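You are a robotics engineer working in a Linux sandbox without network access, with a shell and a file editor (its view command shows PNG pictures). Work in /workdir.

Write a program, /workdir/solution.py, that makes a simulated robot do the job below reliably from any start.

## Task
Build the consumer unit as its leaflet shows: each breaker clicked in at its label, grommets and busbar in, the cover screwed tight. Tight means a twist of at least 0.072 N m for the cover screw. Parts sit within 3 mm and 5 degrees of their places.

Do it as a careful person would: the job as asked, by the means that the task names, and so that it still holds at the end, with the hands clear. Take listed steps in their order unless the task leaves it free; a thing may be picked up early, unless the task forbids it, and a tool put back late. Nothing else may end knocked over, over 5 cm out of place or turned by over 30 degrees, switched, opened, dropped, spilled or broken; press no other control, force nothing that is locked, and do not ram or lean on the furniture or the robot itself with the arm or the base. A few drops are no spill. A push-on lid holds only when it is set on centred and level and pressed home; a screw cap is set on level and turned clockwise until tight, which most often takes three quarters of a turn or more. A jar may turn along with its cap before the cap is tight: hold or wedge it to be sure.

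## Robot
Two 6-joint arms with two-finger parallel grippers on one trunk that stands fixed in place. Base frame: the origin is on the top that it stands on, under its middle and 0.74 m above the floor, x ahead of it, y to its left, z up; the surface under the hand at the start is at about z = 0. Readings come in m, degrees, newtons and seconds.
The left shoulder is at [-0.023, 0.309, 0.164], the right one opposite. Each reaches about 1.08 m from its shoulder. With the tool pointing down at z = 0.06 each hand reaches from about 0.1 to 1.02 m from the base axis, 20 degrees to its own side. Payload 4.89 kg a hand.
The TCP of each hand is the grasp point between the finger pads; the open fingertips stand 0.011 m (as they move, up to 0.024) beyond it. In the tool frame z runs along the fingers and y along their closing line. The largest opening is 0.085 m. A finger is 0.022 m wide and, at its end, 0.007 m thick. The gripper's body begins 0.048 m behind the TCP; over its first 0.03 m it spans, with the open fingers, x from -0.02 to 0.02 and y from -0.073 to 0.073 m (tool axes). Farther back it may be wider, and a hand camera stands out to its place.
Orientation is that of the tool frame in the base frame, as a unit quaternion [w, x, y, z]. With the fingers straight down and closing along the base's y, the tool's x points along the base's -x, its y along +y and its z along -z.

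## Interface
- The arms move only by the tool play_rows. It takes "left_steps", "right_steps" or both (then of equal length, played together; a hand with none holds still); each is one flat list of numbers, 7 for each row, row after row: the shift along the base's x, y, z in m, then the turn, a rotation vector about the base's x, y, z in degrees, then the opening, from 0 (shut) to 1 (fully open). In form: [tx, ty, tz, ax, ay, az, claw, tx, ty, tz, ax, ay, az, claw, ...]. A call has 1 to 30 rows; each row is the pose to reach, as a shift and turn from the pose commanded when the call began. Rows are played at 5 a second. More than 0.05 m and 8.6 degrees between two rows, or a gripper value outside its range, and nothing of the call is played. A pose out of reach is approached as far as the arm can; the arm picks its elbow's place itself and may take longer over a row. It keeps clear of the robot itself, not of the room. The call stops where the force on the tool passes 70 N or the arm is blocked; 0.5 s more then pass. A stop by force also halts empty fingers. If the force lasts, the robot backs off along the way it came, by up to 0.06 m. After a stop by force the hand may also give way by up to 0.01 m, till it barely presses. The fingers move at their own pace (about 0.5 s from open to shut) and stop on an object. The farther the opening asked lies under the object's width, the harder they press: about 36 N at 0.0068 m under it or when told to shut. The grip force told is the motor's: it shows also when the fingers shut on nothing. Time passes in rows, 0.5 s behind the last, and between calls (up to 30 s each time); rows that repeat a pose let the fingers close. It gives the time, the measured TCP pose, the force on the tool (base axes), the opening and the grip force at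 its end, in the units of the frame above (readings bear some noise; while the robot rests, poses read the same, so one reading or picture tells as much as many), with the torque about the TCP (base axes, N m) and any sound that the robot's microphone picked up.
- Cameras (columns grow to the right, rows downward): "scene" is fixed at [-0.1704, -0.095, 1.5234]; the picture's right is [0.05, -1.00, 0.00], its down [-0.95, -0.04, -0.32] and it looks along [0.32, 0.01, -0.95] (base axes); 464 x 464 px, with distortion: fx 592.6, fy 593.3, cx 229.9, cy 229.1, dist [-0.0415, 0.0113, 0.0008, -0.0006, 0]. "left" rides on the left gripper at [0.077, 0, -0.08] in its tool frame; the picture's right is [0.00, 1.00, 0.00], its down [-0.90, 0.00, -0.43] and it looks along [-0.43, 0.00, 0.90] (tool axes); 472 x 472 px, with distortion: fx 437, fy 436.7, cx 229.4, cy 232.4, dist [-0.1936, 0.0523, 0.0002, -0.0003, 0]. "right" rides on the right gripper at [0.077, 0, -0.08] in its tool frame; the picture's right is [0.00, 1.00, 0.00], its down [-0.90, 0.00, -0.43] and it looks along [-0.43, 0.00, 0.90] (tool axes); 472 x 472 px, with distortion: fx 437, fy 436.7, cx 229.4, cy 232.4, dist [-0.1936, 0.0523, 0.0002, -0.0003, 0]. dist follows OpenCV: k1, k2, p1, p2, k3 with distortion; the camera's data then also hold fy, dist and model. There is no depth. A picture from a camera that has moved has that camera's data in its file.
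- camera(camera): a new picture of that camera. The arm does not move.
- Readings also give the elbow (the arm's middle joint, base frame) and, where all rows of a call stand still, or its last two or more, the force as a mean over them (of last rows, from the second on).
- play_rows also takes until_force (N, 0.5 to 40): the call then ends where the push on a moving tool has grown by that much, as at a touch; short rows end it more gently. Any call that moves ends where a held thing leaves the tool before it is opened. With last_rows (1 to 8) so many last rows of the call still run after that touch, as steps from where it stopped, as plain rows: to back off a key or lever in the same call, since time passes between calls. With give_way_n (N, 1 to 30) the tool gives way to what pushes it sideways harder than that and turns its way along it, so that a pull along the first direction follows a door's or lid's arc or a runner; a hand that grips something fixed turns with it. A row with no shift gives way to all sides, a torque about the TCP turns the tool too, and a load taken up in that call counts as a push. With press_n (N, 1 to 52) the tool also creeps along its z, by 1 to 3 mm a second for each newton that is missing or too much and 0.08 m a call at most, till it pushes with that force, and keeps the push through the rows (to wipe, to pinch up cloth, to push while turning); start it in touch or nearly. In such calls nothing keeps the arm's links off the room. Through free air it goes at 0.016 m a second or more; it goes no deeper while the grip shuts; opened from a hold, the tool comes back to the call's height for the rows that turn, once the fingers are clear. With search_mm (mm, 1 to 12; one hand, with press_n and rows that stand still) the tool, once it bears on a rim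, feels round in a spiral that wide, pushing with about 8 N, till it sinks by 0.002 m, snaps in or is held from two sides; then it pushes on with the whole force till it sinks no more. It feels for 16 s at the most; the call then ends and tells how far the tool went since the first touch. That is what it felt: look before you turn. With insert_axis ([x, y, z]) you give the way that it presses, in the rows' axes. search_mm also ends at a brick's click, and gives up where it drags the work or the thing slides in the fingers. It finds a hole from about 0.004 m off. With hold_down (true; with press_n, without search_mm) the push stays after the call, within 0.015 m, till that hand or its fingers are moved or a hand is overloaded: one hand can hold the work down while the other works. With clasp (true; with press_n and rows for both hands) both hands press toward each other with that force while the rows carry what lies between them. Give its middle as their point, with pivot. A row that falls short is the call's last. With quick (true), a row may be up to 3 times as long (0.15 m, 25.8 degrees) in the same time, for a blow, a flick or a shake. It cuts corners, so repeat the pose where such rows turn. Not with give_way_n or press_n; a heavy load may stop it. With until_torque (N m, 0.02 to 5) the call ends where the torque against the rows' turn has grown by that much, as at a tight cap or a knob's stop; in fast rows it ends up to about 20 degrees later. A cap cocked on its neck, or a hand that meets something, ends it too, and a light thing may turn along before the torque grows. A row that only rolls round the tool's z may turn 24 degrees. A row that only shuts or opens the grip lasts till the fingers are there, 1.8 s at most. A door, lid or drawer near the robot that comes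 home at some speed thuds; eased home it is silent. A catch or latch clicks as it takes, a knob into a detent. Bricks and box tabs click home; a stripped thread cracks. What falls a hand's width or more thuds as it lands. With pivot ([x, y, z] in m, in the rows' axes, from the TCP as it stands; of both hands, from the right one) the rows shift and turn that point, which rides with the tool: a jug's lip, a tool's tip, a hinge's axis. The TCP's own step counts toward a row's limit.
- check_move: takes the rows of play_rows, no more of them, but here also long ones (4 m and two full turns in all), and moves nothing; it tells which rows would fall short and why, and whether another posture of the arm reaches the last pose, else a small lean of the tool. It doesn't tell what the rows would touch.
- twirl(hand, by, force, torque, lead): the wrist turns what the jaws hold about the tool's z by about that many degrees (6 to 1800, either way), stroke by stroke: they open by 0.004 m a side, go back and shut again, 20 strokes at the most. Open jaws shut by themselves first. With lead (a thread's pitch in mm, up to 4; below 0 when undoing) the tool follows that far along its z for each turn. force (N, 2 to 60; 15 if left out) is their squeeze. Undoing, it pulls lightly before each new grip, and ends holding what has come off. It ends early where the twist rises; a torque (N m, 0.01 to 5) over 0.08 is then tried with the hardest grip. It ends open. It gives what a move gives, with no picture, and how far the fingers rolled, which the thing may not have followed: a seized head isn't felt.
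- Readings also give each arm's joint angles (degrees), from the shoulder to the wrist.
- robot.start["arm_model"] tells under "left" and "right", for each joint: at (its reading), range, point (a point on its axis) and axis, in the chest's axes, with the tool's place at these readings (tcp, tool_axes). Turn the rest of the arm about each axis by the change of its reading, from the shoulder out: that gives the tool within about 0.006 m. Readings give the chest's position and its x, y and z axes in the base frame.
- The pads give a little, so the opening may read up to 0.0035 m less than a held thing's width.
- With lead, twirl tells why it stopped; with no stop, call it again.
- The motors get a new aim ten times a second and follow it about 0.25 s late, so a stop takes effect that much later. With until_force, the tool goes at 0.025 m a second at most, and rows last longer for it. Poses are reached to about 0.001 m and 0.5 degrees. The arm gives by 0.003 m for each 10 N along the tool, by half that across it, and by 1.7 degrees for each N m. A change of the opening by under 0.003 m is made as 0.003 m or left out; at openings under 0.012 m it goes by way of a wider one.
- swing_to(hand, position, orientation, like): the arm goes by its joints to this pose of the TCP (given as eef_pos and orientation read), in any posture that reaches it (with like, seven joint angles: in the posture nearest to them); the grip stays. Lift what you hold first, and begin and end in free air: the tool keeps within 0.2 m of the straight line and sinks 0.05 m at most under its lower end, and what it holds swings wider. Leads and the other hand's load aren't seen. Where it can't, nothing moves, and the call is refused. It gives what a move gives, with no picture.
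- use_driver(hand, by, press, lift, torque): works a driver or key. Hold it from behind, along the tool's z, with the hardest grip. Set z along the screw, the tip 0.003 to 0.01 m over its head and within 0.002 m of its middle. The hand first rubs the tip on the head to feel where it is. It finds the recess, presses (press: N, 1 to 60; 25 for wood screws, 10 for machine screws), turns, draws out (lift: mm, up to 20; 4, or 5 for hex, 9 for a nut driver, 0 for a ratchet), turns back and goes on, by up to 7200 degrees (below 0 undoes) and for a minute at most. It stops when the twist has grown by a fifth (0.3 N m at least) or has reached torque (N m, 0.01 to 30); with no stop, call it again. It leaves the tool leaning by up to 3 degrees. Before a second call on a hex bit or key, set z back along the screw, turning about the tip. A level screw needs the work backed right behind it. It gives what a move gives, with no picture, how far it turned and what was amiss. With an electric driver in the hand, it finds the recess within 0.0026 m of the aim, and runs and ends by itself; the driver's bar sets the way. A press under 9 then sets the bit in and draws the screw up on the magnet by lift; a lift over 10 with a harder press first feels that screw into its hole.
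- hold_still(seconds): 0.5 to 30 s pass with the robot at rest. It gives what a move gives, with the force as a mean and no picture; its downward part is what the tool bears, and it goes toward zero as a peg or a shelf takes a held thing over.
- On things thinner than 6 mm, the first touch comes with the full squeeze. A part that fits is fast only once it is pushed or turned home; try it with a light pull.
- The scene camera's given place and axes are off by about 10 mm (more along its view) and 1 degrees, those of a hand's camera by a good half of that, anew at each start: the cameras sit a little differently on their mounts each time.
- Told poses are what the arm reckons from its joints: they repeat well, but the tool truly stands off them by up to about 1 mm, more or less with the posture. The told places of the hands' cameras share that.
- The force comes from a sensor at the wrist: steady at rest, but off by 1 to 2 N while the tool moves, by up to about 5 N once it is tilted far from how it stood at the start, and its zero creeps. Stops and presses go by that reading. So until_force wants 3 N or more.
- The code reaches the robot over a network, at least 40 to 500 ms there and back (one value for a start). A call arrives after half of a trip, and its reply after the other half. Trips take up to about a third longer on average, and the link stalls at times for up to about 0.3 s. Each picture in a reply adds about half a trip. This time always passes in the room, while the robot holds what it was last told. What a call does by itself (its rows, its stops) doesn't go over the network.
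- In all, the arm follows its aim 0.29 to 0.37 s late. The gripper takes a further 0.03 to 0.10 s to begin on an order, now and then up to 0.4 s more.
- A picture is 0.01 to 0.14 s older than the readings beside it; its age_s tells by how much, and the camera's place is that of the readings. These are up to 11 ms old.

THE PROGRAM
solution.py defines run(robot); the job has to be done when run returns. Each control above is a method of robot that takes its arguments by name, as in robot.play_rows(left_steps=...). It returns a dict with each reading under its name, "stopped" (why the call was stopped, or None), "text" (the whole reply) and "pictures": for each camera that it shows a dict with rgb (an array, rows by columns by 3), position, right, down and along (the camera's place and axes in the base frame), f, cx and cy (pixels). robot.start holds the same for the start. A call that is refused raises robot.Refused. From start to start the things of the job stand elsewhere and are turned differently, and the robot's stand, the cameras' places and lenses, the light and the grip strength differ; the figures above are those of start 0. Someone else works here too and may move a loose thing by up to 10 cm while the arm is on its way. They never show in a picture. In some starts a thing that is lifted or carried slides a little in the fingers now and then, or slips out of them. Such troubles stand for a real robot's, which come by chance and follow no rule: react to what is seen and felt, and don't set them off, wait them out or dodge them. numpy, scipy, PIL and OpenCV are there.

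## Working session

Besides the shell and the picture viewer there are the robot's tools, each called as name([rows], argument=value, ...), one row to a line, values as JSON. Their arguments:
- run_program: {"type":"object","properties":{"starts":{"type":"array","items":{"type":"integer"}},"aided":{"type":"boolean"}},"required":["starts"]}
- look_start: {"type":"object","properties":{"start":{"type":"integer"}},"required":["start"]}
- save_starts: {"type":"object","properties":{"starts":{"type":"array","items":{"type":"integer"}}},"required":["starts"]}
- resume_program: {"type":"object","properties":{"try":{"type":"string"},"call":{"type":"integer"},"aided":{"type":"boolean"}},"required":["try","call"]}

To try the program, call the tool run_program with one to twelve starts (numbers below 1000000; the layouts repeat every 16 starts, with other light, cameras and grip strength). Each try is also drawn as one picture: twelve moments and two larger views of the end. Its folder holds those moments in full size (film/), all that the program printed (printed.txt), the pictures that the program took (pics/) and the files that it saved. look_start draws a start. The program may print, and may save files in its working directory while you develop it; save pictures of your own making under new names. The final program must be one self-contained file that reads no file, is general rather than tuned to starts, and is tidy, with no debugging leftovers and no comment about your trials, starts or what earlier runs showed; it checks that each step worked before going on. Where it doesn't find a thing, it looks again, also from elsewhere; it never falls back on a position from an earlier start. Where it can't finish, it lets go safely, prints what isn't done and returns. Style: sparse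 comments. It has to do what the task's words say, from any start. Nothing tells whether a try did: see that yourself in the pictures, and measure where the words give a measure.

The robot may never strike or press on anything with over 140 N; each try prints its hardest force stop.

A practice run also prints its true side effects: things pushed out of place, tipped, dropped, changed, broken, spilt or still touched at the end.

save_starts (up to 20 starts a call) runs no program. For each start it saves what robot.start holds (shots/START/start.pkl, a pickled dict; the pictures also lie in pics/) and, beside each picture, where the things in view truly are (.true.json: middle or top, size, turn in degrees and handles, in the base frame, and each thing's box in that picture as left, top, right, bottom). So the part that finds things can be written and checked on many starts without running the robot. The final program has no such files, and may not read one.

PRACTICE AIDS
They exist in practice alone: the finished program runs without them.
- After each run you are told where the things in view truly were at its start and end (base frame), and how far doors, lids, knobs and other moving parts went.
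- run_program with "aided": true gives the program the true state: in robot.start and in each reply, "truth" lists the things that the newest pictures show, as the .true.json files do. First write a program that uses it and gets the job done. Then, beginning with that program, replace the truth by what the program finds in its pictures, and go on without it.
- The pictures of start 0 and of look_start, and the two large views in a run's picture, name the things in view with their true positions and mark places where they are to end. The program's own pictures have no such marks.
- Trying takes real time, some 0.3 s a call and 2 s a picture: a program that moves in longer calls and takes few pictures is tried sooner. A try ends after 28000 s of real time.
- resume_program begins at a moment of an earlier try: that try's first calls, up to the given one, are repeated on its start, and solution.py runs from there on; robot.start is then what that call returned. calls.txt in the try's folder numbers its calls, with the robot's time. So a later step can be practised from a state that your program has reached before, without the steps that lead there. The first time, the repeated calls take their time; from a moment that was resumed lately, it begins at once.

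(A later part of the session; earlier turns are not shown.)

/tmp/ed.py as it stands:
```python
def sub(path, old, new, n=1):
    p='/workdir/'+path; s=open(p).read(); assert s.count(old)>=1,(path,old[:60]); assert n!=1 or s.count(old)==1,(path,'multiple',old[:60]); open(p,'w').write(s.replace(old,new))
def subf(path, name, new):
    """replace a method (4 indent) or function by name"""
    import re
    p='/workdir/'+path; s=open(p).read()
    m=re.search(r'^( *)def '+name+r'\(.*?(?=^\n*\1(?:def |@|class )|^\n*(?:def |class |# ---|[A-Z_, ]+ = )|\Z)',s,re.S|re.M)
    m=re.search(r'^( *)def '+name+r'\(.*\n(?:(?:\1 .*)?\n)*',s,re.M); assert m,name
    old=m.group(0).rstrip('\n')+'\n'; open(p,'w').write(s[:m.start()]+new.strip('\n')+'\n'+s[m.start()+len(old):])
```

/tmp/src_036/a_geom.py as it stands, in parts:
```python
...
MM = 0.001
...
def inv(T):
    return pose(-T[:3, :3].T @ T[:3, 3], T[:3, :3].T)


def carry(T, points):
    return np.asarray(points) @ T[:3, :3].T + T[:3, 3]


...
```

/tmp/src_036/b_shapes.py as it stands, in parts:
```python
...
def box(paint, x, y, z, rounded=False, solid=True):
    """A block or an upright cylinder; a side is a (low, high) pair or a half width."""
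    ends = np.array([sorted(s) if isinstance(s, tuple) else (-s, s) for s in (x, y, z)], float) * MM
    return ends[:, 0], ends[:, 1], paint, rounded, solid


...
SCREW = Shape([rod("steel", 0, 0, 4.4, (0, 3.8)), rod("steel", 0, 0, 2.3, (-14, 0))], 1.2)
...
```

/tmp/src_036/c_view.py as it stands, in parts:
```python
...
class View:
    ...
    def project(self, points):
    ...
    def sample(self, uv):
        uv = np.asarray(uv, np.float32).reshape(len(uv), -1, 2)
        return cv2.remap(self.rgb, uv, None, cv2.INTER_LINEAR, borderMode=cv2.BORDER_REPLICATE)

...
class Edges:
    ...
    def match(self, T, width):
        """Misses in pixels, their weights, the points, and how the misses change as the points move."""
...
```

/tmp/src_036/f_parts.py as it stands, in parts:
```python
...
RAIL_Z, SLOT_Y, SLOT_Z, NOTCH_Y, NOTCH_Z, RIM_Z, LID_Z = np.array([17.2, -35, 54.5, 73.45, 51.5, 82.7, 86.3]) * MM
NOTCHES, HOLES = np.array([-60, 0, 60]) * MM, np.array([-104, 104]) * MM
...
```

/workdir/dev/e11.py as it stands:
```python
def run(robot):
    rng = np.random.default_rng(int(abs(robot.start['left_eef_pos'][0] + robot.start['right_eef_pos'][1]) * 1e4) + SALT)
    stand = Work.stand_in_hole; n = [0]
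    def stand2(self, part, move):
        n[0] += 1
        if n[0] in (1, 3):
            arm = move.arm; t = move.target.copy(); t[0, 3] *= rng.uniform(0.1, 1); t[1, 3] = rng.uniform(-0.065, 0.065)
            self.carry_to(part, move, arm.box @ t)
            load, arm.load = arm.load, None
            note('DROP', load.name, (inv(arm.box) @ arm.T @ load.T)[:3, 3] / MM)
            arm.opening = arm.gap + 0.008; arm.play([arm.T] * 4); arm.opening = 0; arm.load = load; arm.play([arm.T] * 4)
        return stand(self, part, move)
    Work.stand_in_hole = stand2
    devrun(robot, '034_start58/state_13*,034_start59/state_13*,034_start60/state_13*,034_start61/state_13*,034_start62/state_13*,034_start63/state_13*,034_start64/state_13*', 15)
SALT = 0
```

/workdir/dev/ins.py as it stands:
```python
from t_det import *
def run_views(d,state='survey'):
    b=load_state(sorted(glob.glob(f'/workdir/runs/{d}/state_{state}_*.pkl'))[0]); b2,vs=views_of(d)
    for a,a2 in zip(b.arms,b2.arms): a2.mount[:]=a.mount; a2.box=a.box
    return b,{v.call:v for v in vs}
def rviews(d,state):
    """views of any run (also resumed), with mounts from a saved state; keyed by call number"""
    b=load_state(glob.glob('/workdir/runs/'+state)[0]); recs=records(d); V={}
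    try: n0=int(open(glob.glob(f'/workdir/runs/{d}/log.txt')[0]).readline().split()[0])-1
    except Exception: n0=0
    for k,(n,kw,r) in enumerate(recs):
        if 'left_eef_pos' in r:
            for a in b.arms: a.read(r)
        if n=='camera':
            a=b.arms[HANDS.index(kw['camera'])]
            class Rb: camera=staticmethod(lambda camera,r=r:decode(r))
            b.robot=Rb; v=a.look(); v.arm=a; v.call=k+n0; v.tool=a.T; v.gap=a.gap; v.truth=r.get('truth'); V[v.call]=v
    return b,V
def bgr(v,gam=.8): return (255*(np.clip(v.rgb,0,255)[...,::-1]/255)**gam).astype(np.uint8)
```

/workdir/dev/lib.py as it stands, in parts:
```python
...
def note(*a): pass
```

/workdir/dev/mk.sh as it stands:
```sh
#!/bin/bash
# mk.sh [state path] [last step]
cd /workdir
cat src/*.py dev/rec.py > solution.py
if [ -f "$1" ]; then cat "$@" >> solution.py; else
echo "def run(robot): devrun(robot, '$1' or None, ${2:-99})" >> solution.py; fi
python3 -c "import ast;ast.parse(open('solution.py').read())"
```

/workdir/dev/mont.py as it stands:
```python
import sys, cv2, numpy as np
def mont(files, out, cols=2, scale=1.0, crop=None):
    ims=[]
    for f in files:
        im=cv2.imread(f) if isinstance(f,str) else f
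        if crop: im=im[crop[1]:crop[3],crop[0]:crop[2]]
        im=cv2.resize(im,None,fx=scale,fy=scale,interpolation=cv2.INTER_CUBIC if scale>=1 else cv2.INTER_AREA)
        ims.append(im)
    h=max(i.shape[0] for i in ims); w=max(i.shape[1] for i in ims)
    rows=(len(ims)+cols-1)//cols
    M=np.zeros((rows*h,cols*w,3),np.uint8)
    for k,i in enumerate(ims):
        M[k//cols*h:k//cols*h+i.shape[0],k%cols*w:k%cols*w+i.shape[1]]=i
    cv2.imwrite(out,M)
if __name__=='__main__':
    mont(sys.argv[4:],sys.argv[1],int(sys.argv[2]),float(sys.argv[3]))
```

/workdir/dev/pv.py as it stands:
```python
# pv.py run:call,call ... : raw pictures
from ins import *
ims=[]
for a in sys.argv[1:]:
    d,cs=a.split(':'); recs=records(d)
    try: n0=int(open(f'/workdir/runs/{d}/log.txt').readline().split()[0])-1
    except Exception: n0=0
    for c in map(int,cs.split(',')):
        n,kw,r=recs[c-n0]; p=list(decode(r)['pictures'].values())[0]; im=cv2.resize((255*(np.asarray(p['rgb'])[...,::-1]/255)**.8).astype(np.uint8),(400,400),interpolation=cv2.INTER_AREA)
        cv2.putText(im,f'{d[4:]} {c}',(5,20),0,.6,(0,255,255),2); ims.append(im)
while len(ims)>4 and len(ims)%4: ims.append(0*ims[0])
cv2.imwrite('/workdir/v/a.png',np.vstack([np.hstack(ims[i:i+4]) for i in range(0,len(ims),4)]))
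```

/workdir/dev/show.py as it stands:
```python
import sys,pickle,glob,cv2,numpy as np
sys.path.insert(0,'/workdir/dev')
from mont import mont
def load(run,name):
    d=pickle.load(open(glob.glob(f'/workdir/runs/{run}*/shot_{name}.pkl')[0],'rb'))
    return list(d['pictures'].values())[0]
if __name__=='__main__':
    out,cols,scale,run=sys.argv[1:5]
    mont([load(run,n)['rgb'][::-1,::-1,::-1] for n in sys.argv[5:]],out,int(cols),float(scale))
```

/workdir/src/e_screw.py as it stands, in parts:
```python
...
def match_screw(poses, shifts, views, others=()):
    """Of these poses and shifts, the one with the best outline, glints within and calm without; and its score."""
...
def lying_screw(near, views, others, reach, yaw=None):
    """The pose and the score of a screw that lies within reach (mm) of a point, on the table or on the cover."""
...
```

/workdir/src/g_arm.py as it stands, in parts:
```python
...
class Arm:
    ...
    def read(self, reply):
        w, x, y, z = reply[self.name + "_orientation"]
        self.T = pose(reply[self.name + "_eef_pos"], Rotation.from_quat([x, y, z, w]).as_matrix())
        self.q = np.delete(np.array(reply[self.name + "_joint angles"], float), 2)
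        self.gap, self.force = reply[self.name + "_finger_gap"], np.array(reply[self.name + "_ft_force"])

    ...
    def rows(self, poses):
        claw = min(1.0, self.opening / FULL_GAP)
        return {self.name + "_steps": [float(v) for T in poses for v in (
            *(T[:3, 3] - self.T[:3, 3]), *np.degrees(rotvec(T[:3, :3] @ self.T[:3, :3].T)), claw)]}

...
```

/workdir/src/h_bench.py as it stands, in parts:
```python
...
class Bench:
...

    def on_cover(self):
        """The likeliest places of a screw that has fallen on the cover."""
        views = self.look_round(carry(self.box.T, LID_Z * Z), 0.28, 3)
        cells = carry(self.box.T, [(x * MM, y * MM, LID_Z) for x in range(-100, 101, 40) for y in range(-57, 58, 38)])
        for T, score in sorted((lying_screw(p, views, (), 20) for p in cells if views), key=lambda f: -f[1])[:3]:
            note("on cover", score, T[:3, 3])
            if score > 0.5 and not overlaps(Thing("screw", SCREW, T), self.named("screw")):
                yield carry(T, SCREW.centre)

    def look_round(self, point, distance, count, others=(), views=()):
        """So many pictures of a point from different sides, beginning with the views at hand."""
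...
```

resume_program(try="034_start63", call=325, aided=true)

```text
start 63: the program ran to its end; ended at 3018 s after 716 calls; force stops 0; side effects: none; picture: runs/037_start63/film.png
truly, at the start (base frame, m): comb busbar middle [0.187, -0.122, 0.014], turned -179.0 degrees; cable grommet middle [0.077, 0.11, 0.015], turned 39.0 degrees; cable grommet middle [0.131, 0.148, 0.015], turned 77.0 degrees; cable grommet middle [0.111, 0.058, 0.015], turned -94.0 degrees; consumer unit cover middle [0.355, 0.27, 0.013], turned -90.0 degrees; main switch middle [0.359, -0.322, 0.041], turned -94.0 degrees; earth leakage breaker middle [0.031, -0.141, 0.018], turned -66.0 degrees; oven breaker middle [0.143, -0.272, 0.041], turned -69.0 degrees; hob breaker middle [0.495, -0.175, 0.041], turned -89.0 degrees; socket breaker middle [0.255, -0.414, 0.041], turned -81.0 degrees; fan breaker middle [0.269, -0.196, 0.041], turned -106.0 degrees; lighting breaker middle [0.381, -0.22, 0.041], turned -94.0 degrees; blanking piece middle [0.213, -0.36, 0.036], turned -81.0 degrees; electric cross screwdriver middle [0.517, -0.307, 0.159], turned -112.0 degrees; consumer unit leaflet middle [0.564, 0.064, 0.133], turned -91.0 degrees; tool block middle [0.518, -0.307, 0.035], turned -112.0 degrees
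truly, at the end (base frame, m): cable grommet middle [0.429, 0.045, 0.067], turned 90.0 degrees; cable grommet middle [0.429, -0.075, 0.067], turned 90.0 degrees; cable grommet middle [0.429, -0.015, 0.067], turned -90.0 degrees; consumer unit cover middle [0.355, -0.015, 0.09], turned -90.0 degrees; main switch middle [0.355, 0.057, 0.058], turned -90.0 degrees; earth leakage breaker middle [0.355, 0.021, 0.058], turned -90.0 degrees; oven breaker middle [0.355, -0.006, 0.058], turned -90.0 degrees; hob breaker middle [0.355, -0.024, 0.058], turned -90.0 degrees; socket breaker middle [0.355, -0.042, 0.058], turned -90.0 degrees; fan breaker middle [0.355, -0.06, 0.058], turned -90.0 degrees; lighting breaker middle [0.355, -0.078, 0.058], turned -90.0 degrees; blanking piece middle [0.355, -0.096, 0.053], turned 90.0 degrees; cover screw middle [0.327, -0.072, 0.089], turned -1.0 degrees; consumer unit leaflet middle [0.564, 0.064, 0.133], turned -91.0 degrees; electric cross screwdriver middle [0.517, -0.307, 0.159], turned -112.0 degrees; tool block middle [0.518, -0.307, 0.035], turned -112.0 degrees
truly, parts that move: way bar (green end pushed in: it drives in; red: o slides from -5 (shut) to 5 (open) mm: 5 at the start, 5 to 5 on the way, 5 at the end; electric cross screwdriver shaft turns from 0 (shut) to 360 (open) degrees: 0 at the start, 0 to 0 on the way, 0 at the end
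FAILED screw 1 something is in the way of the screw
```

```bash
cd /workdir; cut -c1-170 runs/037_start63/notes.txt | head -60
```

```text
325 == 14 screw 1 0 0
329 speck [0.07, 0.2, 0.0] 0.79
329 plan screw right True 1.07 1.0
333    free 0.85
333 locate screw 0.77 [0.0, 0.0, 0.0] 0.0 
336    free 0.79
336 locate screw 0.7 [0.6, -1.8, 0.0] 0.0 
339 down [-0.44, -0.32, -1.26] 0.19
340 gap 0.0092 0.0089
342 DROP screw [64.5, -27.1, 125.6]
344 TROUBLE the screw slipped
345 speck [0.33, -0.08, 0.0] 0
351 gone? holder [0]
351 gone? block [0]
351 gone? driver [0]
355 speck [0.39, -0.24, 0.0] 0.17
359 speck [0.18, 0.08, 0.0] 0.38
363 speck [0.26, 0.07, 0.0] 0.51
369 on cover 0.77 [0.33, -0.0, 0.09]
373 speck [0.33, -0.01, 0.09] 0.77
373 search 3 [] [0.33, -0.01, 0.09] [-0.98, 0.0, 0.18]
373 plan screw left False 4.54 0.77
376    free 0.82
376 locate screw 0.76 [0.0, 0.0, 0.0] 0.0 
378 TROUBLE something is in the way of the screw
379 speck [0.33, -0.01, 0.0] 0
385 gone? holder [0]
385 gone? block [0]
385 gone? driver [0]
389 speck [0.31, 0.14, 0.0] 0.46
393 speck [0.36, 0.14, 0.0] 0.47
397 speck [0.41, 0.15, 0.0] 0.4
403 on cover 0.77 [0.33, 0.01, 0.09]
407 speck [0.33, 0.01, 0.09] 0.79
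407 search 3 [] [0.33, 0.01, 0.09] [-0.98, 0.0, 0.18]
407 plan screw right False 4.64 0.87
411    free 0.82
411 locate screw 0.77 [0.0, 0.0, 0.0] 0.0 
414    free 0.8
414 locate screw 0.75 [0.4, 4.2, 0.0] 0.0 
415 TROUBLE something is in the way of the screw
416 speck [0.33, 0.01, 0.0] 0
422 gone? holder [0]
422 gone? block [0]
422 gone? driver [0]
427 speck [0.41, 0.15, 0.0] 0.42
431 speck [0.35, 0.15, 0.0] 0.45
435 speck [0.45, 0.17, 0.0] 0.23
441 on cover 0.77 [0.33, 0.01, 0.09]
445 speck [0.33, 0.01, 0.09] 0.79
445 search 3 [] [0.33, 0.01, 0.09] [-0.98, 0.0, 0.18]
445 plan screw right False 4.82 0.87
448    free 0.77
448 locate screw 0.75 [0.0, 0.0, 0.0] 0.0 
451    free 0.61
451 locate screw 0.51 [4.6, -1.4, 0.0] 0.0 
451 TROUBLE the screw has moved
452 speck [0.33, 0.01, 0.0] 0
458 gone? holder [0]
458 gone? block [0]
```

```bash
cd /workdir; grep -E "plan|TROUBLE|search|down" runs/037_start63/notes.txt | cut -c1-120 | sed -n 9,60p; cd dev; export OMP_NUM_THREADS=1 OPENBLAS_NUM_THREADS=1; python3 pv.py 037_start63:371,376,414,451
```

```text
415 TROUBLE something is in the way of the screw
445 search 3 [] [0.33, 0.01, 0.09] [-0.98, 0.0, 0.18]
445 plan screw right False 4.82 0.87
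451 TROUBLE the screw has moved
481 search 3 [] [0.33, 0.01, 0.09] [-0.98, 0.0, 0.18]
481 plan screw left False 4.89 0.87
487 TROUBLE something is in the way of the screw
516 search 3 [] [0.33, 0.01, 0.09] [-0.98, 0.0, 0.18]
516 plan screw right False 4.71 0.77
522 TROUBLE something is in the way of the screw
552 search 3 [] [0.33, 0.01, 0.09] [-0.98, 0.0, 0.18]
552 plan screw left False 4.71 0.77
556 TROUBLE something is in the way of the screw
585 search 3 [] [0.33, 0.01, 0.09] [-0.98, 0.0, 0.18]
585 plan screw left False 4.68 0.87
591 TROUBLE something is in the way of the screw
620 search 3 [] [0.33, 0.03, 0.09] [-0.98, 0.0, 0.18]
620 plan screw right False 4.69 0.87
628 TROUBLE something is in the way of the screw
658 search 3 [] [0.33, 0.01, 0.09] [-0.98, 0.0, 0.18]
658 plan screw left False 4.82 0.87
664 TROUBLE something is in the way of the screw
693 search 3 [] [0.33, 0.01, 0.09] [-0.98, 0.0, 0.18]
693 plan screw left False 4.6 0.87
699 TROUBLE something is in the way of the screw
728 search 3 [] [0.33, -0.07, 0.09] [-0.98, 0.0, 0.18]
728 plan screw right False 6.04 0.87
735 TROUBLE something is in the way of the screw
764 search 3 [] [0.33, -0.04, 0.09] [-0.98, 0.0, 0.18]
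764 plan screw right False 4.57 0.87
770 TROUBLE something is in the way of the screw
799 search 3 [] [0.33, -0.08, 0.09] [-0.98, 0.0, 0.18]
799 plan screw right False 4.45 0.77
803 TROUBLE something is in the way of the screw
832 search 3 [] [0.33, 0.01, 0.09] [-0.98, 0.0, 0.18]
832 plan screw left False 4.71 0.87
839 TROUBLE something is in the way of the screw
868 search 3 [] [0.33, 0.01, 0.09] [-0.98, 0.0, 0.18]
868 plan screw left False 4.69 0.87
873 TROUBLE the screw has moved
902 search 3 [] [0.33, -0.04, 0.09] [-0.98, 0.0, 0.18]
902 plan screw right False 4.81 0.87
909 TROUBLE the screw has moved
938 search 3 [] [0.33, -0.08, 0.09] [-0.98, 0.0, 0.18]
938 plan screw right False 4.57 0.77
942 TROUBLE something is in the way of the screw
971 search 3 [] [0.33, 0.01, 0.09] [-0.98, 0.0, 0.18]
971 plan screw left False 6.06 0.77
976 TROUBLE something is in the way of the screw
1005 search 3 [] [0.33, -0.07, 0.09] [-0.98, 0.0, 0.18]
1005 plan screw right False 6.06 0.87
1012 TROUBLE something is in the way of the screw
```

View /workdir/v/a.png

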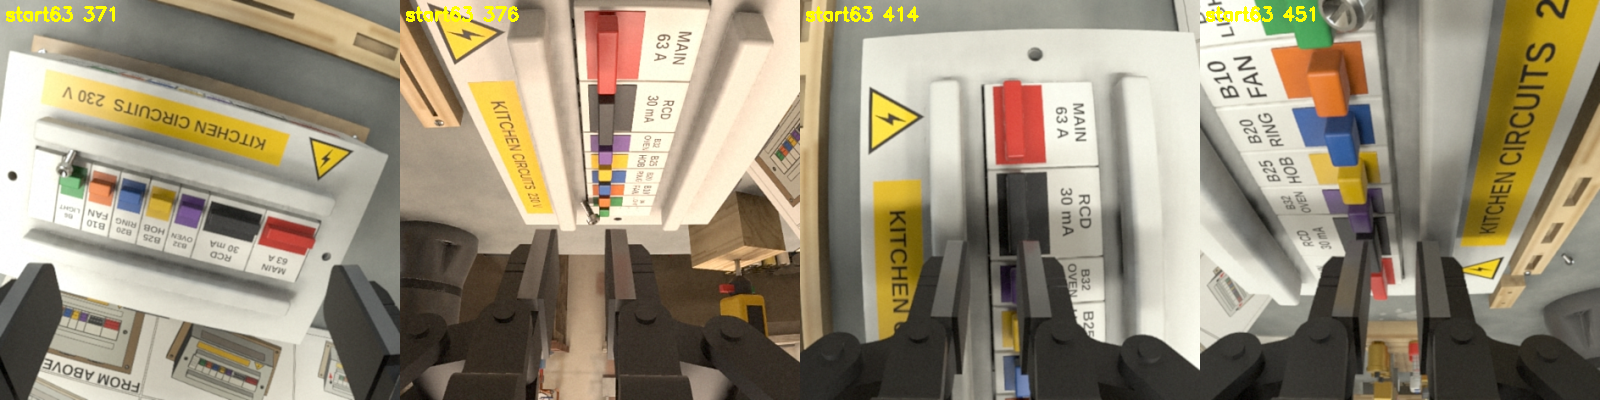

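```bash
cd /workdir/dev; export OMP_NUM_THREADS=1 OPENBLAS_NUM_THREADS=1; head -20 lib.py; cat > t_lid.py <<'EOF'
from ins import *
np.set_printoptions(suppress=True,precision=3,linewidth=170)
import time
def test(d,state,groups):
    b,V=rviews(d,state)
    for g in groups:
        views=[V[k] for k in sorted(V) if g-6<k<=g]; t=time.time()
        cells=[(x,y) for x in range(-100,101,25) for y in range(-58,59,29) if abs(x)>90 or abs(y)>50]
        out=[]
        for x,y in cells:
            T,s=lying_screw(carry(b.box.T,(x*MM,y*MM,LID_Z)),views,(),14)
            s2=max(match_screw([T],np.array([k*0.018*T[:3,2]*[1,1,0]]),views)[1] for k in (-1,1))
            out.append((round(s,2),round(s2,2),(carry(inv(b.box.T),carry(T,SCREW.centre))/MM).round().tolist()[:2]))
        print(g,len(views),round(time.time()-t),*[(float(a),float(c),p) for a,c,p in sorted(out,reverse=True)[:4]])
if __name__=='__main__': test('037_start63','034_start63/state_13*',[369,403,441,477])
EOF
python3 t_lid.py
```

```text
import glob,pickle,sys,os
sys.path.insert(0,'/workdir/dev')
for f in sorted(glob.glob('/workdir/src/*.py')): exec(compile(open(f).read(),f,'exec'))
from mont import mont
from show import load
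def draw(view,things,scale=3,reach=2,crop=True,others=(),gam=0.8,size=None):
    im=(255*(np.clip(view.rgb,0,255)[...,::-1]/255)**gam).astype(np.uint8)
    pts=[]
    for shape,T in things:
        e=Edges(shape,T,view,others)
        if len(e):
            e.search(T,reach); m,w,_,_=e.match(T,1.6); pts+=list(zip(e.uv,w/e.weight))
    o=np.zeros(2)
    if crop and pts:
        U=np.array([p[0] for p in pts]); c=(U.min(0)+U.max(0))/2; h=(U.max(0)-U.min(0)).max()/2+12
        o=c-h; scale=(size or 450)/(2*h); n=int(size or 450)
    else: n=int(472*scale)
    im=cv2.warpAffine(im,np.array([[scale,0,-o[0]*scale],[0,scale,-o[1]*scale]]),(n,n),flags=cv2.INTER_CUBIC)
    for uv,w in pts: cv2.circle(im,tuple(int(x) for x in np.round((uv-o)*scale*16)),18,(0,int(255*min(1,2*w)),int(255*min(1,2-2*w))),-1,cv2.LINE_AA,4)
    return im
369 3 36 (0.71, 0.37, [-89.0, -15.0]) (0.7, 0.36, [-89.0, -14.0]) (0.69, 0.46, [-73.0, -72.0]) (0.66, 0.58, [13.0, -58.0])
403 3 39 (0.76, 0.47, [-72.0, -73.0]) (0.66, 0.46, [-14.0, -59.0]) (0.66, 0.43, [25.0, -59.0]) (0.65, 0.47, [-13.0, -60.0])
441 3 34 (0.77, 0.45, [-72.0, -73.0]) (0.67, 0.5, [24.0, -59.0]) (0.66, 0.54, [-13.0, -58.0]) (0.66, 0.53, [-13.0, -58.0])
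477 3 32 (0.74, 0.39, [-80.0, -59.0]) (0.65, 0.52, [-7.0, -58.0]) (0.65, 0.48, [23.0, -59.0]) (0.65, 0.44, [-87.0, -70.0])
```

```bash
cd /workdir; cat > /tmp/e1.py <<'EOF'
exec(open('/tmp/ed.py').read())
subf('src/h_bench.py','on_cover','''
    def on_cover(self):
        """Where a screw lies on the cover, if one does."""
        views = self.look_round(carry(self.box.T, LID_Z * Z), 0.28, 3)
        yield from dark_spot(self.box.T, views) if views else ()
''')
open('/workdir/src/e_screw.py','a').write('''

def dark_spot(T, views):
    """The place of a dark, untinted thing on the open parts of the cover of the box at T, if there is one."""
    x, y = np.mgrid[-113:114, -72:73]
    grid, charts = carry(T, np.dstack([x * MM, y * MM, np.full(x.shape, LID_Z + 0.002)])), []
    for view in views:
        colours = np.log(view.sample(view.project(grid)) + 8)
        ratio = colours - np.percentile(colours, 70, axis=(0, 1))
        charts.append(cv2.GaussianBlur(np.float32((ratio.mean(2) < -0.3) & (ratio[..., 0] - ratio[..., 2] < 0.15)), (0, 0), 3))
    chart = np.min(charts, 0) * ((np.abs(x) > 92) | (np.abs(y) > 44)) * (np.hypot(np.abs(x) - HOLES[1] / MM, y) > 8)
    note("dark", chart.max(), x.ravel()[chart.argmax()], y.ravel()[chart.argmax()])
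    return grid[chart == chart.max()][:int(chart.max() > 0.25)]
''')
EOF
python3 /tmp/e1.py; cd dev; cat > t_lid.py <<'EOF'
from ins import *
import lib
np.set_printoptions(suppress=True,precision=3,linewidth=170)
def test(d,state,groups):
    b,V=rviews(d,state); dark_spot.__globals__['note']=print
    for g in groups:
        views=[V[k] for k in sorted(V) if g-6<k<=g]; print(g,len(views),dark_spot(b.box.T,views))
if __name__=='__main__':
    import re
    d=sys.argv[1]; test(d,sys.argv[2],sorted({int(l.split()[0]) for l in open(f'/workdir/runs/{d}/notes.txt') if re.match(r'\d+ (on cover|dark)',l)})[:8])
EOF
python3 t_lid.py 037_start63 '034_start63/state_13*'; cd ..; sed -i 's/t\[1, 3\] = rng.uniform(-0.065, 0.065)/t[1, 3] = rng.choice([-1, 1]) * rng.uniform(0.05, 0.06)/' dev/e11.py; sed -i 's/^SALT = 0/SALT = 0; TRIES = 6/' dev/e11.py; dev/mk.sh dev/e11.py
```

```text
dark 0.542595 -93 33
369 3 [[0.388 0.077 0.089]]
dark 0.9142575 -66 -50
403 3 [[0.305 0.051 0.089]]
dark 0.80977577 -66 -50
441 3 [[0.305 0.051 0.089]]
dark 0.6966126 -65 -49
477 3 [[0.306 0.05  0.089]]
dark 0.77376956 -66 -49
512 3 [[0.306 0.051 0.089]]
dark 0.83386284 -66 -50
548 3 [[0.305 0.051 0.089]]
dark 0.5763997 -89 -45
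581 3 [[0.31  0.074 0.089]]
dark 0.7980919 -65 -50
616 3 [[0.305 0.05  0.089]]
```

```bash
cd /workdir/dev; export OMP_NUM_THREADS=1 OPENBLAS_NUM_THREADS=1; cat > t_lid2.py <<'EOF'
from ins import *
d=sys.argv[1]; b,V=rviews(d,sys.argv[2]); rows=[]
for g in map(int,sys.argv[3:]):
    x, y = np.mgrid[-113:114:.5, -72:73:.5]; grid=carry(b.box.T, np.dstack([x * MM, y * MM, np.full(x.shape, LID_Z + 0.002)]))
    rows.append(np.hstack([np.uint8(v.sample(v.project(grid))).transpose(1,0,2)[::-1,:,::-1] for k,v in V.items() if g-6<k<=g]))
cv2.imwrite('/workdir/v/a.png',np.vstack(rows))
EOF
python3 t_lid2.py 037_start63 '034_start63/state_13*' 369 403
```

```text
(no output)
```

View /workdir/v/a.png

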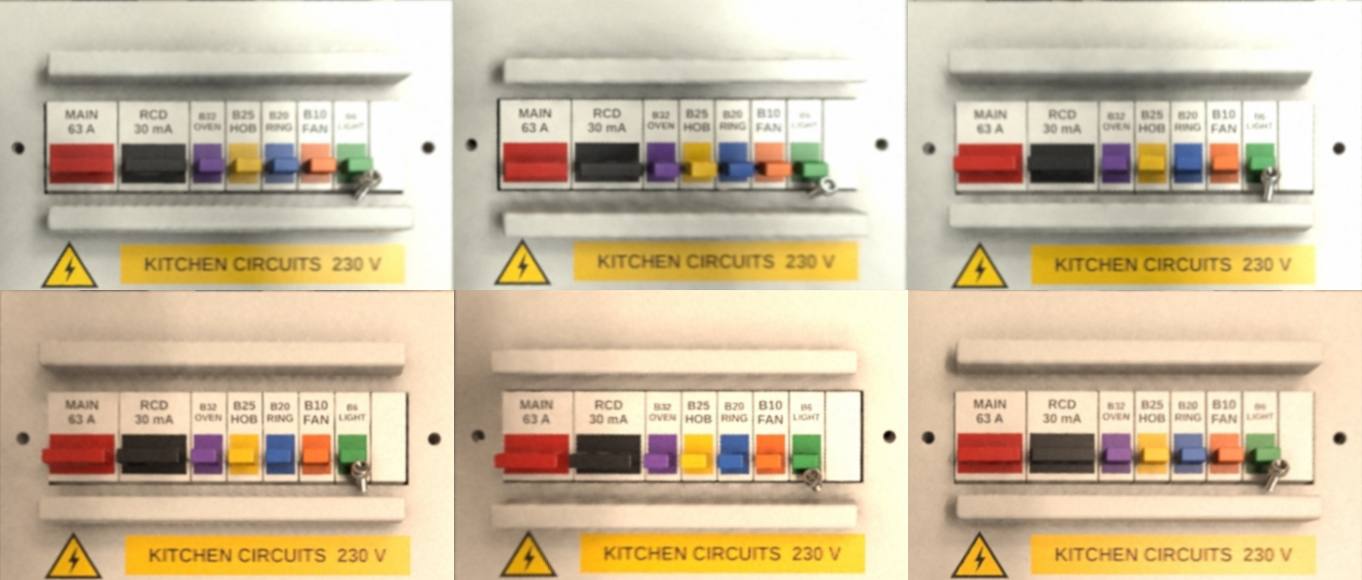

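```bash
cd /workdir; cat > /tmp/e1.py <<'EOF'
exec(open('/tmp/ed.py').read())
subf('src/e_screw.py','dark_spot','''
def glint_on_cover(T, views):
    """The place of a glinting, untinted thing on the open parts of the cover of the box at T, if there is one."""
    x, y = np.mgrid[-112:113, -71:72]
    grid, charts = carry(T, np.dstack([x * MM, y * MM, np.full(x.shape, LID_Z + 0.002)])), []
    blank = (((np.abs(x) > 93) | (np.abs(y) > 44)) & (np.hypot(np.abs(x) - HOLES[1] / MM, y) > 6)
             & ((y > -47) | (np.abs(x + 78) > -0.6 * (y + 42))))
    for view in views:
        light = np.log(view.sample(view.project(grid)) + 8)
        tint = light[..., 0] - light[..., 2]
        busy = np.abs(light - cv2.GaussianBlur(light, (0, 0), 2))[..., 0] * (tint < np.median(tint) + 0.2)
        charts.append(cv2.GaussianBlur(busy * blank, (0, 0), 3))
    chart = np.median(charts, 0)
    note("dark", chart.max(), x.ravel()[chart.argmax()], y.ravel()[chart.argmax()])
    return grid[chart == chart.max()][:int(chart.max() > 0.05)]
''')
sub('src/h_bench.py','dark_spot','glint_on_cover')
EOF
python3 /tmp/e1.py; cd dev; sed -i 's/dark_spot/glint_on_cover/g' t_lid.py; python3 t_lid.py 037_start63 '034_start63/state_13*' | grep dark; cd ..; dev/mk.sh dev/e11.py
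```

```text
dark 0.046472013 97 0
dark 0.037425313 -97 -1
dark 0.032884926 -99 -5
dark 0.035001222 -97 -1
dark 0.03573674 -98 -3
dark 0.034415785 -99 -5
dark 0.03898779 -98 -3
dark 0.036881216 -97 0
```

```bash
cd /workdir; sed -i 's/HOLES\[1\] \/ MM, y) > 6)/HOLES[1] \/ MM, y) > 8)/' src/e_screw.py; dev/mk.sh dev/e11.py
```

```text
(no output)
```

resume_program(try="034_start63", call=325, aided=true)

```text
start 63: the program ran to its end; ended at 1566 s after 279 calls; force stops 0; side effects: none; picture: runs/038_start63/film.png
truly, at the start (base frame, m): comb busbar middle [0.187, -0.122, 0.014], turned -179.0 degrees; cable grommet middle [0.077, 0.11, 0.015], turned 39.0 degrees; cable grommet middle [0.131, 0.148, 0.015], turned 77.0 degrees; cable grommet middle [0.111, 0.058, 0.015], turned -94.0 degrees; consumer unit cover middle [0.355, 0.27, 0.013], turned -90.0 degrees; main switch middle [0.359, -0.322, 0.041], turned -94.0 degrees; earth leakage breaker middle [0.031, -0.141, 0.018], turned -66.0 degrees; oven breaker middle [0.143, -0.272, 0.041], turned -69.0 degrees; hob breaker middle [0.495, -0.175, 0.041], turned -89.0 degrees; socket breaker middle [0.255, -0.414, 0.041], turned -81.0 degrees; fan breaker middle [0.269, -0.196, 0.041], turned -106.0 degrees; lighting breaker middle [0.381, -0.22, 0.041], turned -94.0 degrees; blanking piece middle [0.213, -0.36, 0.036], turned -81.0 degrees; electric cross screwdriver middle [0.517, -0.307, 0.159], turned -112.0 degrees; consumer unit leaflet middle [0.564, 0.064, 0.133], turned -91.0 degrees; tool block middle [0.518, -0.307, 0.035], turned -112.0 degrees
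truly, at the end (base frame, m): cable grommet middle [0.429, 0.045, 0.067], turned 90.0 degrees; cable grommet middle [0.429, -0.075, 0.067], turned 90.0 degrees; cable grommet middle [0.429, -0.015, 0.067], turned -90.0 degrees; consumer unit cover middle [0.355, -0.015, 0.09], turned -90.0 degrees; main switch middle [0.355, 0.057, 0.058], turned -90.0 degrees; earth leakage breaker middle [0.355, 0.021, 0.058], turned -90.0 degrees; oven breaker middle [0.355, -0.006, 0.058], turned -90.0 degrees; hob breaker middle [0.355, -0.024, 0.058], turned -90.0 degrees; socket breaker middle [0.355, -0.042, 0.058], turned -90.0 degrees; fan breaker middle [0.355, -0.06, 0.058], turned -90.0 degrees; lighting breaker middle [0.355, -0.078, 0.058], turned -90.0 degrees; blanking piece middle [0.355, -0.096, 0.053], turned 90.0 degrees; cover screw middle [0.355, -0.119, 0.086], turned -18.0 degrees; cover screw middle [0.299, 0.058, 0.095], turned 75.0 degrees; consumer unit leaflet middle [0.564, 0.064, 0.133], turned -91.0 degrees; electric cross screwdriver middle [0.517, -0.307, 0.159], turned -112.0 degrees
truly, parts that move: way bar (green end pushed in: it drives in; red: o slides from -5 (shut) to 5 (open) mm: 5 at the start, 5 to 5 on the way, 5 at the end; electric cross screwdriver shaft turns from 0 (shut) to 360 (open) degrees: 0 at the start, 0 to 0 on the way, 0 at the end
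FAILED screw 2 can't find the screw
```

```bash
cd /workdir; grep -vE "free|gone|box |gap" runs/038_start63/notes.txt | cut -c1-130 | head -70
```

```text
325 == 14 screw 1 0 0
329 speck [0.07, 0.2, 0.0] 0.77
329 plan screw right True 1.07 1.0
333 locate screw 0.77 [0.0, 0.0, 0.0] 0.0 
336 locate screw 0.76 [0.6, -2.2, 0.0] 0.0 
342 down [0.13, 0.07, -1.46] 0.23
345 DROP screw [42.1, -53.0, 126.6]
347 TROUBLE the screw slipped
348 speck [0.3, -0.06, 0.0] 0
358 speck [0.26, 0.08, 0.0] 0.49
362 speck [0.19, 0.04, 0.0] 0.37
366 speck [0.26, -0.06, 0.0] 0.43
372 dark 0.0898 29 -67
376 speck [0.29, -0.04, 0.09] 0.7
376 search 3 [] [0.3, -0.04, 0.09] [-0.98, 0.0, 0.18]
376 plan screw right False 2.74 0.97
378 locate screw 0.77 [0.0, 0.0, 0.0] 0.0 
381 locate screw 0.77 [-0.2, 3.2, 0.0] 0.0 
385 down [-0.05, -0.33, -1.77] 0.38
390 set [-0.28, 0.5, 1.93]
396 speck [0.18, -0.18, 0.0] 0.57
406 speck [0.18, -0.19, 0.0] 0.79
406 search 3 [] [0.18, -0.2, 0.0] [-0.98, 0.0, 0.18]
406 plan screw right True 0.96 1.0
409 locate screw 0.83 [0.0, 0.0, 0.0] 0.0 
412 locate screw 0.85 [0.4, 1.6, 0.0] 0.0 
416 down [0.26, -0.06, -1.26] 0.16
424 level -0.26 toward [-0.0, 0.98]
430 probe [0.0, 0.0] [-0.7, 0.4, -8.8]
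432 == 15 screw 2 1160 155
436 speck [0.16, 0.24, 0.0] 0.84
436 plan screw right False -0.59 1.0
438 locate screw 0.88 [0.0, 0.0, 0.0] 0.0 
441 locate screw 0.88 [-0.4, 0.0, 0.0] 0.0 
446 down [0.12, -0.06, -1.26] 0.4
451 set [0.59, 0.02, 0.14]
457 speck [0.32, 0.22, 0.0] 0.8
457 plan screw left True 0.99 1.0
460 locate screw 0.84 [0.0, 0.0, 0.0] 0.0 
463 locate screw 0.84 [-0.8, 0.8, 0.0] 0.0 
466 down [0.51, -0.12, -0.86] 0.14
469 DROP screw [-72.1, -55.6, 125.3]
471 TROUBLE the screw slipped
472 speck [0.3, 0.06, 0.0] 0
482 speck [0.41, 0.14, 0.0] 0.41
486 speck [0.28, 0.13, 0.0] 0.59
490 speck [0.31, 0.14, 0.0] 0.48
496 dark 0.027 95 -3
496 search 3 ['screw'] [0.3, 0.06, 0.12] [-0.01, 0.0, 1.0]
506 speck [0.41, 0.15, 0.0] 0.42
510 speck [0.35, 0.15, 0.0] 0.45
514 speck [0.33, 0.15, 0.0] 0.47
514 search 6 ['screw'] [0.3, 0.06, 0.12] [-0.01, 0.0, 1.0]
547 speck [0.22, 0.37, 0.0] 0.55
553 speck [0.38, 0.46, 0.0] 0.38
557 speck [0.38, 0.43, 0.0] 0.32
557 search 14 ['screw'] [0.3, 0.06, 0.12] [-0.01, 0.0, 1.0]
588 speck [0.22, 0.37, 0.0] 0.56
594 speck [0.38, 0.46, 0.0] 0.38
598 speck [0.37, 0.43, 0.0] 0.34
604 dark 0.0278 -70 -49
604 search 26 ['screw'] [0.3, 0.06, 0.12] [-0.01, 0.0, 1.0]
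604 == FAILED screw 2 can't find the screw
```

```bash
cd /workdir; dev/mk.sh
```

```text
(no output)
```

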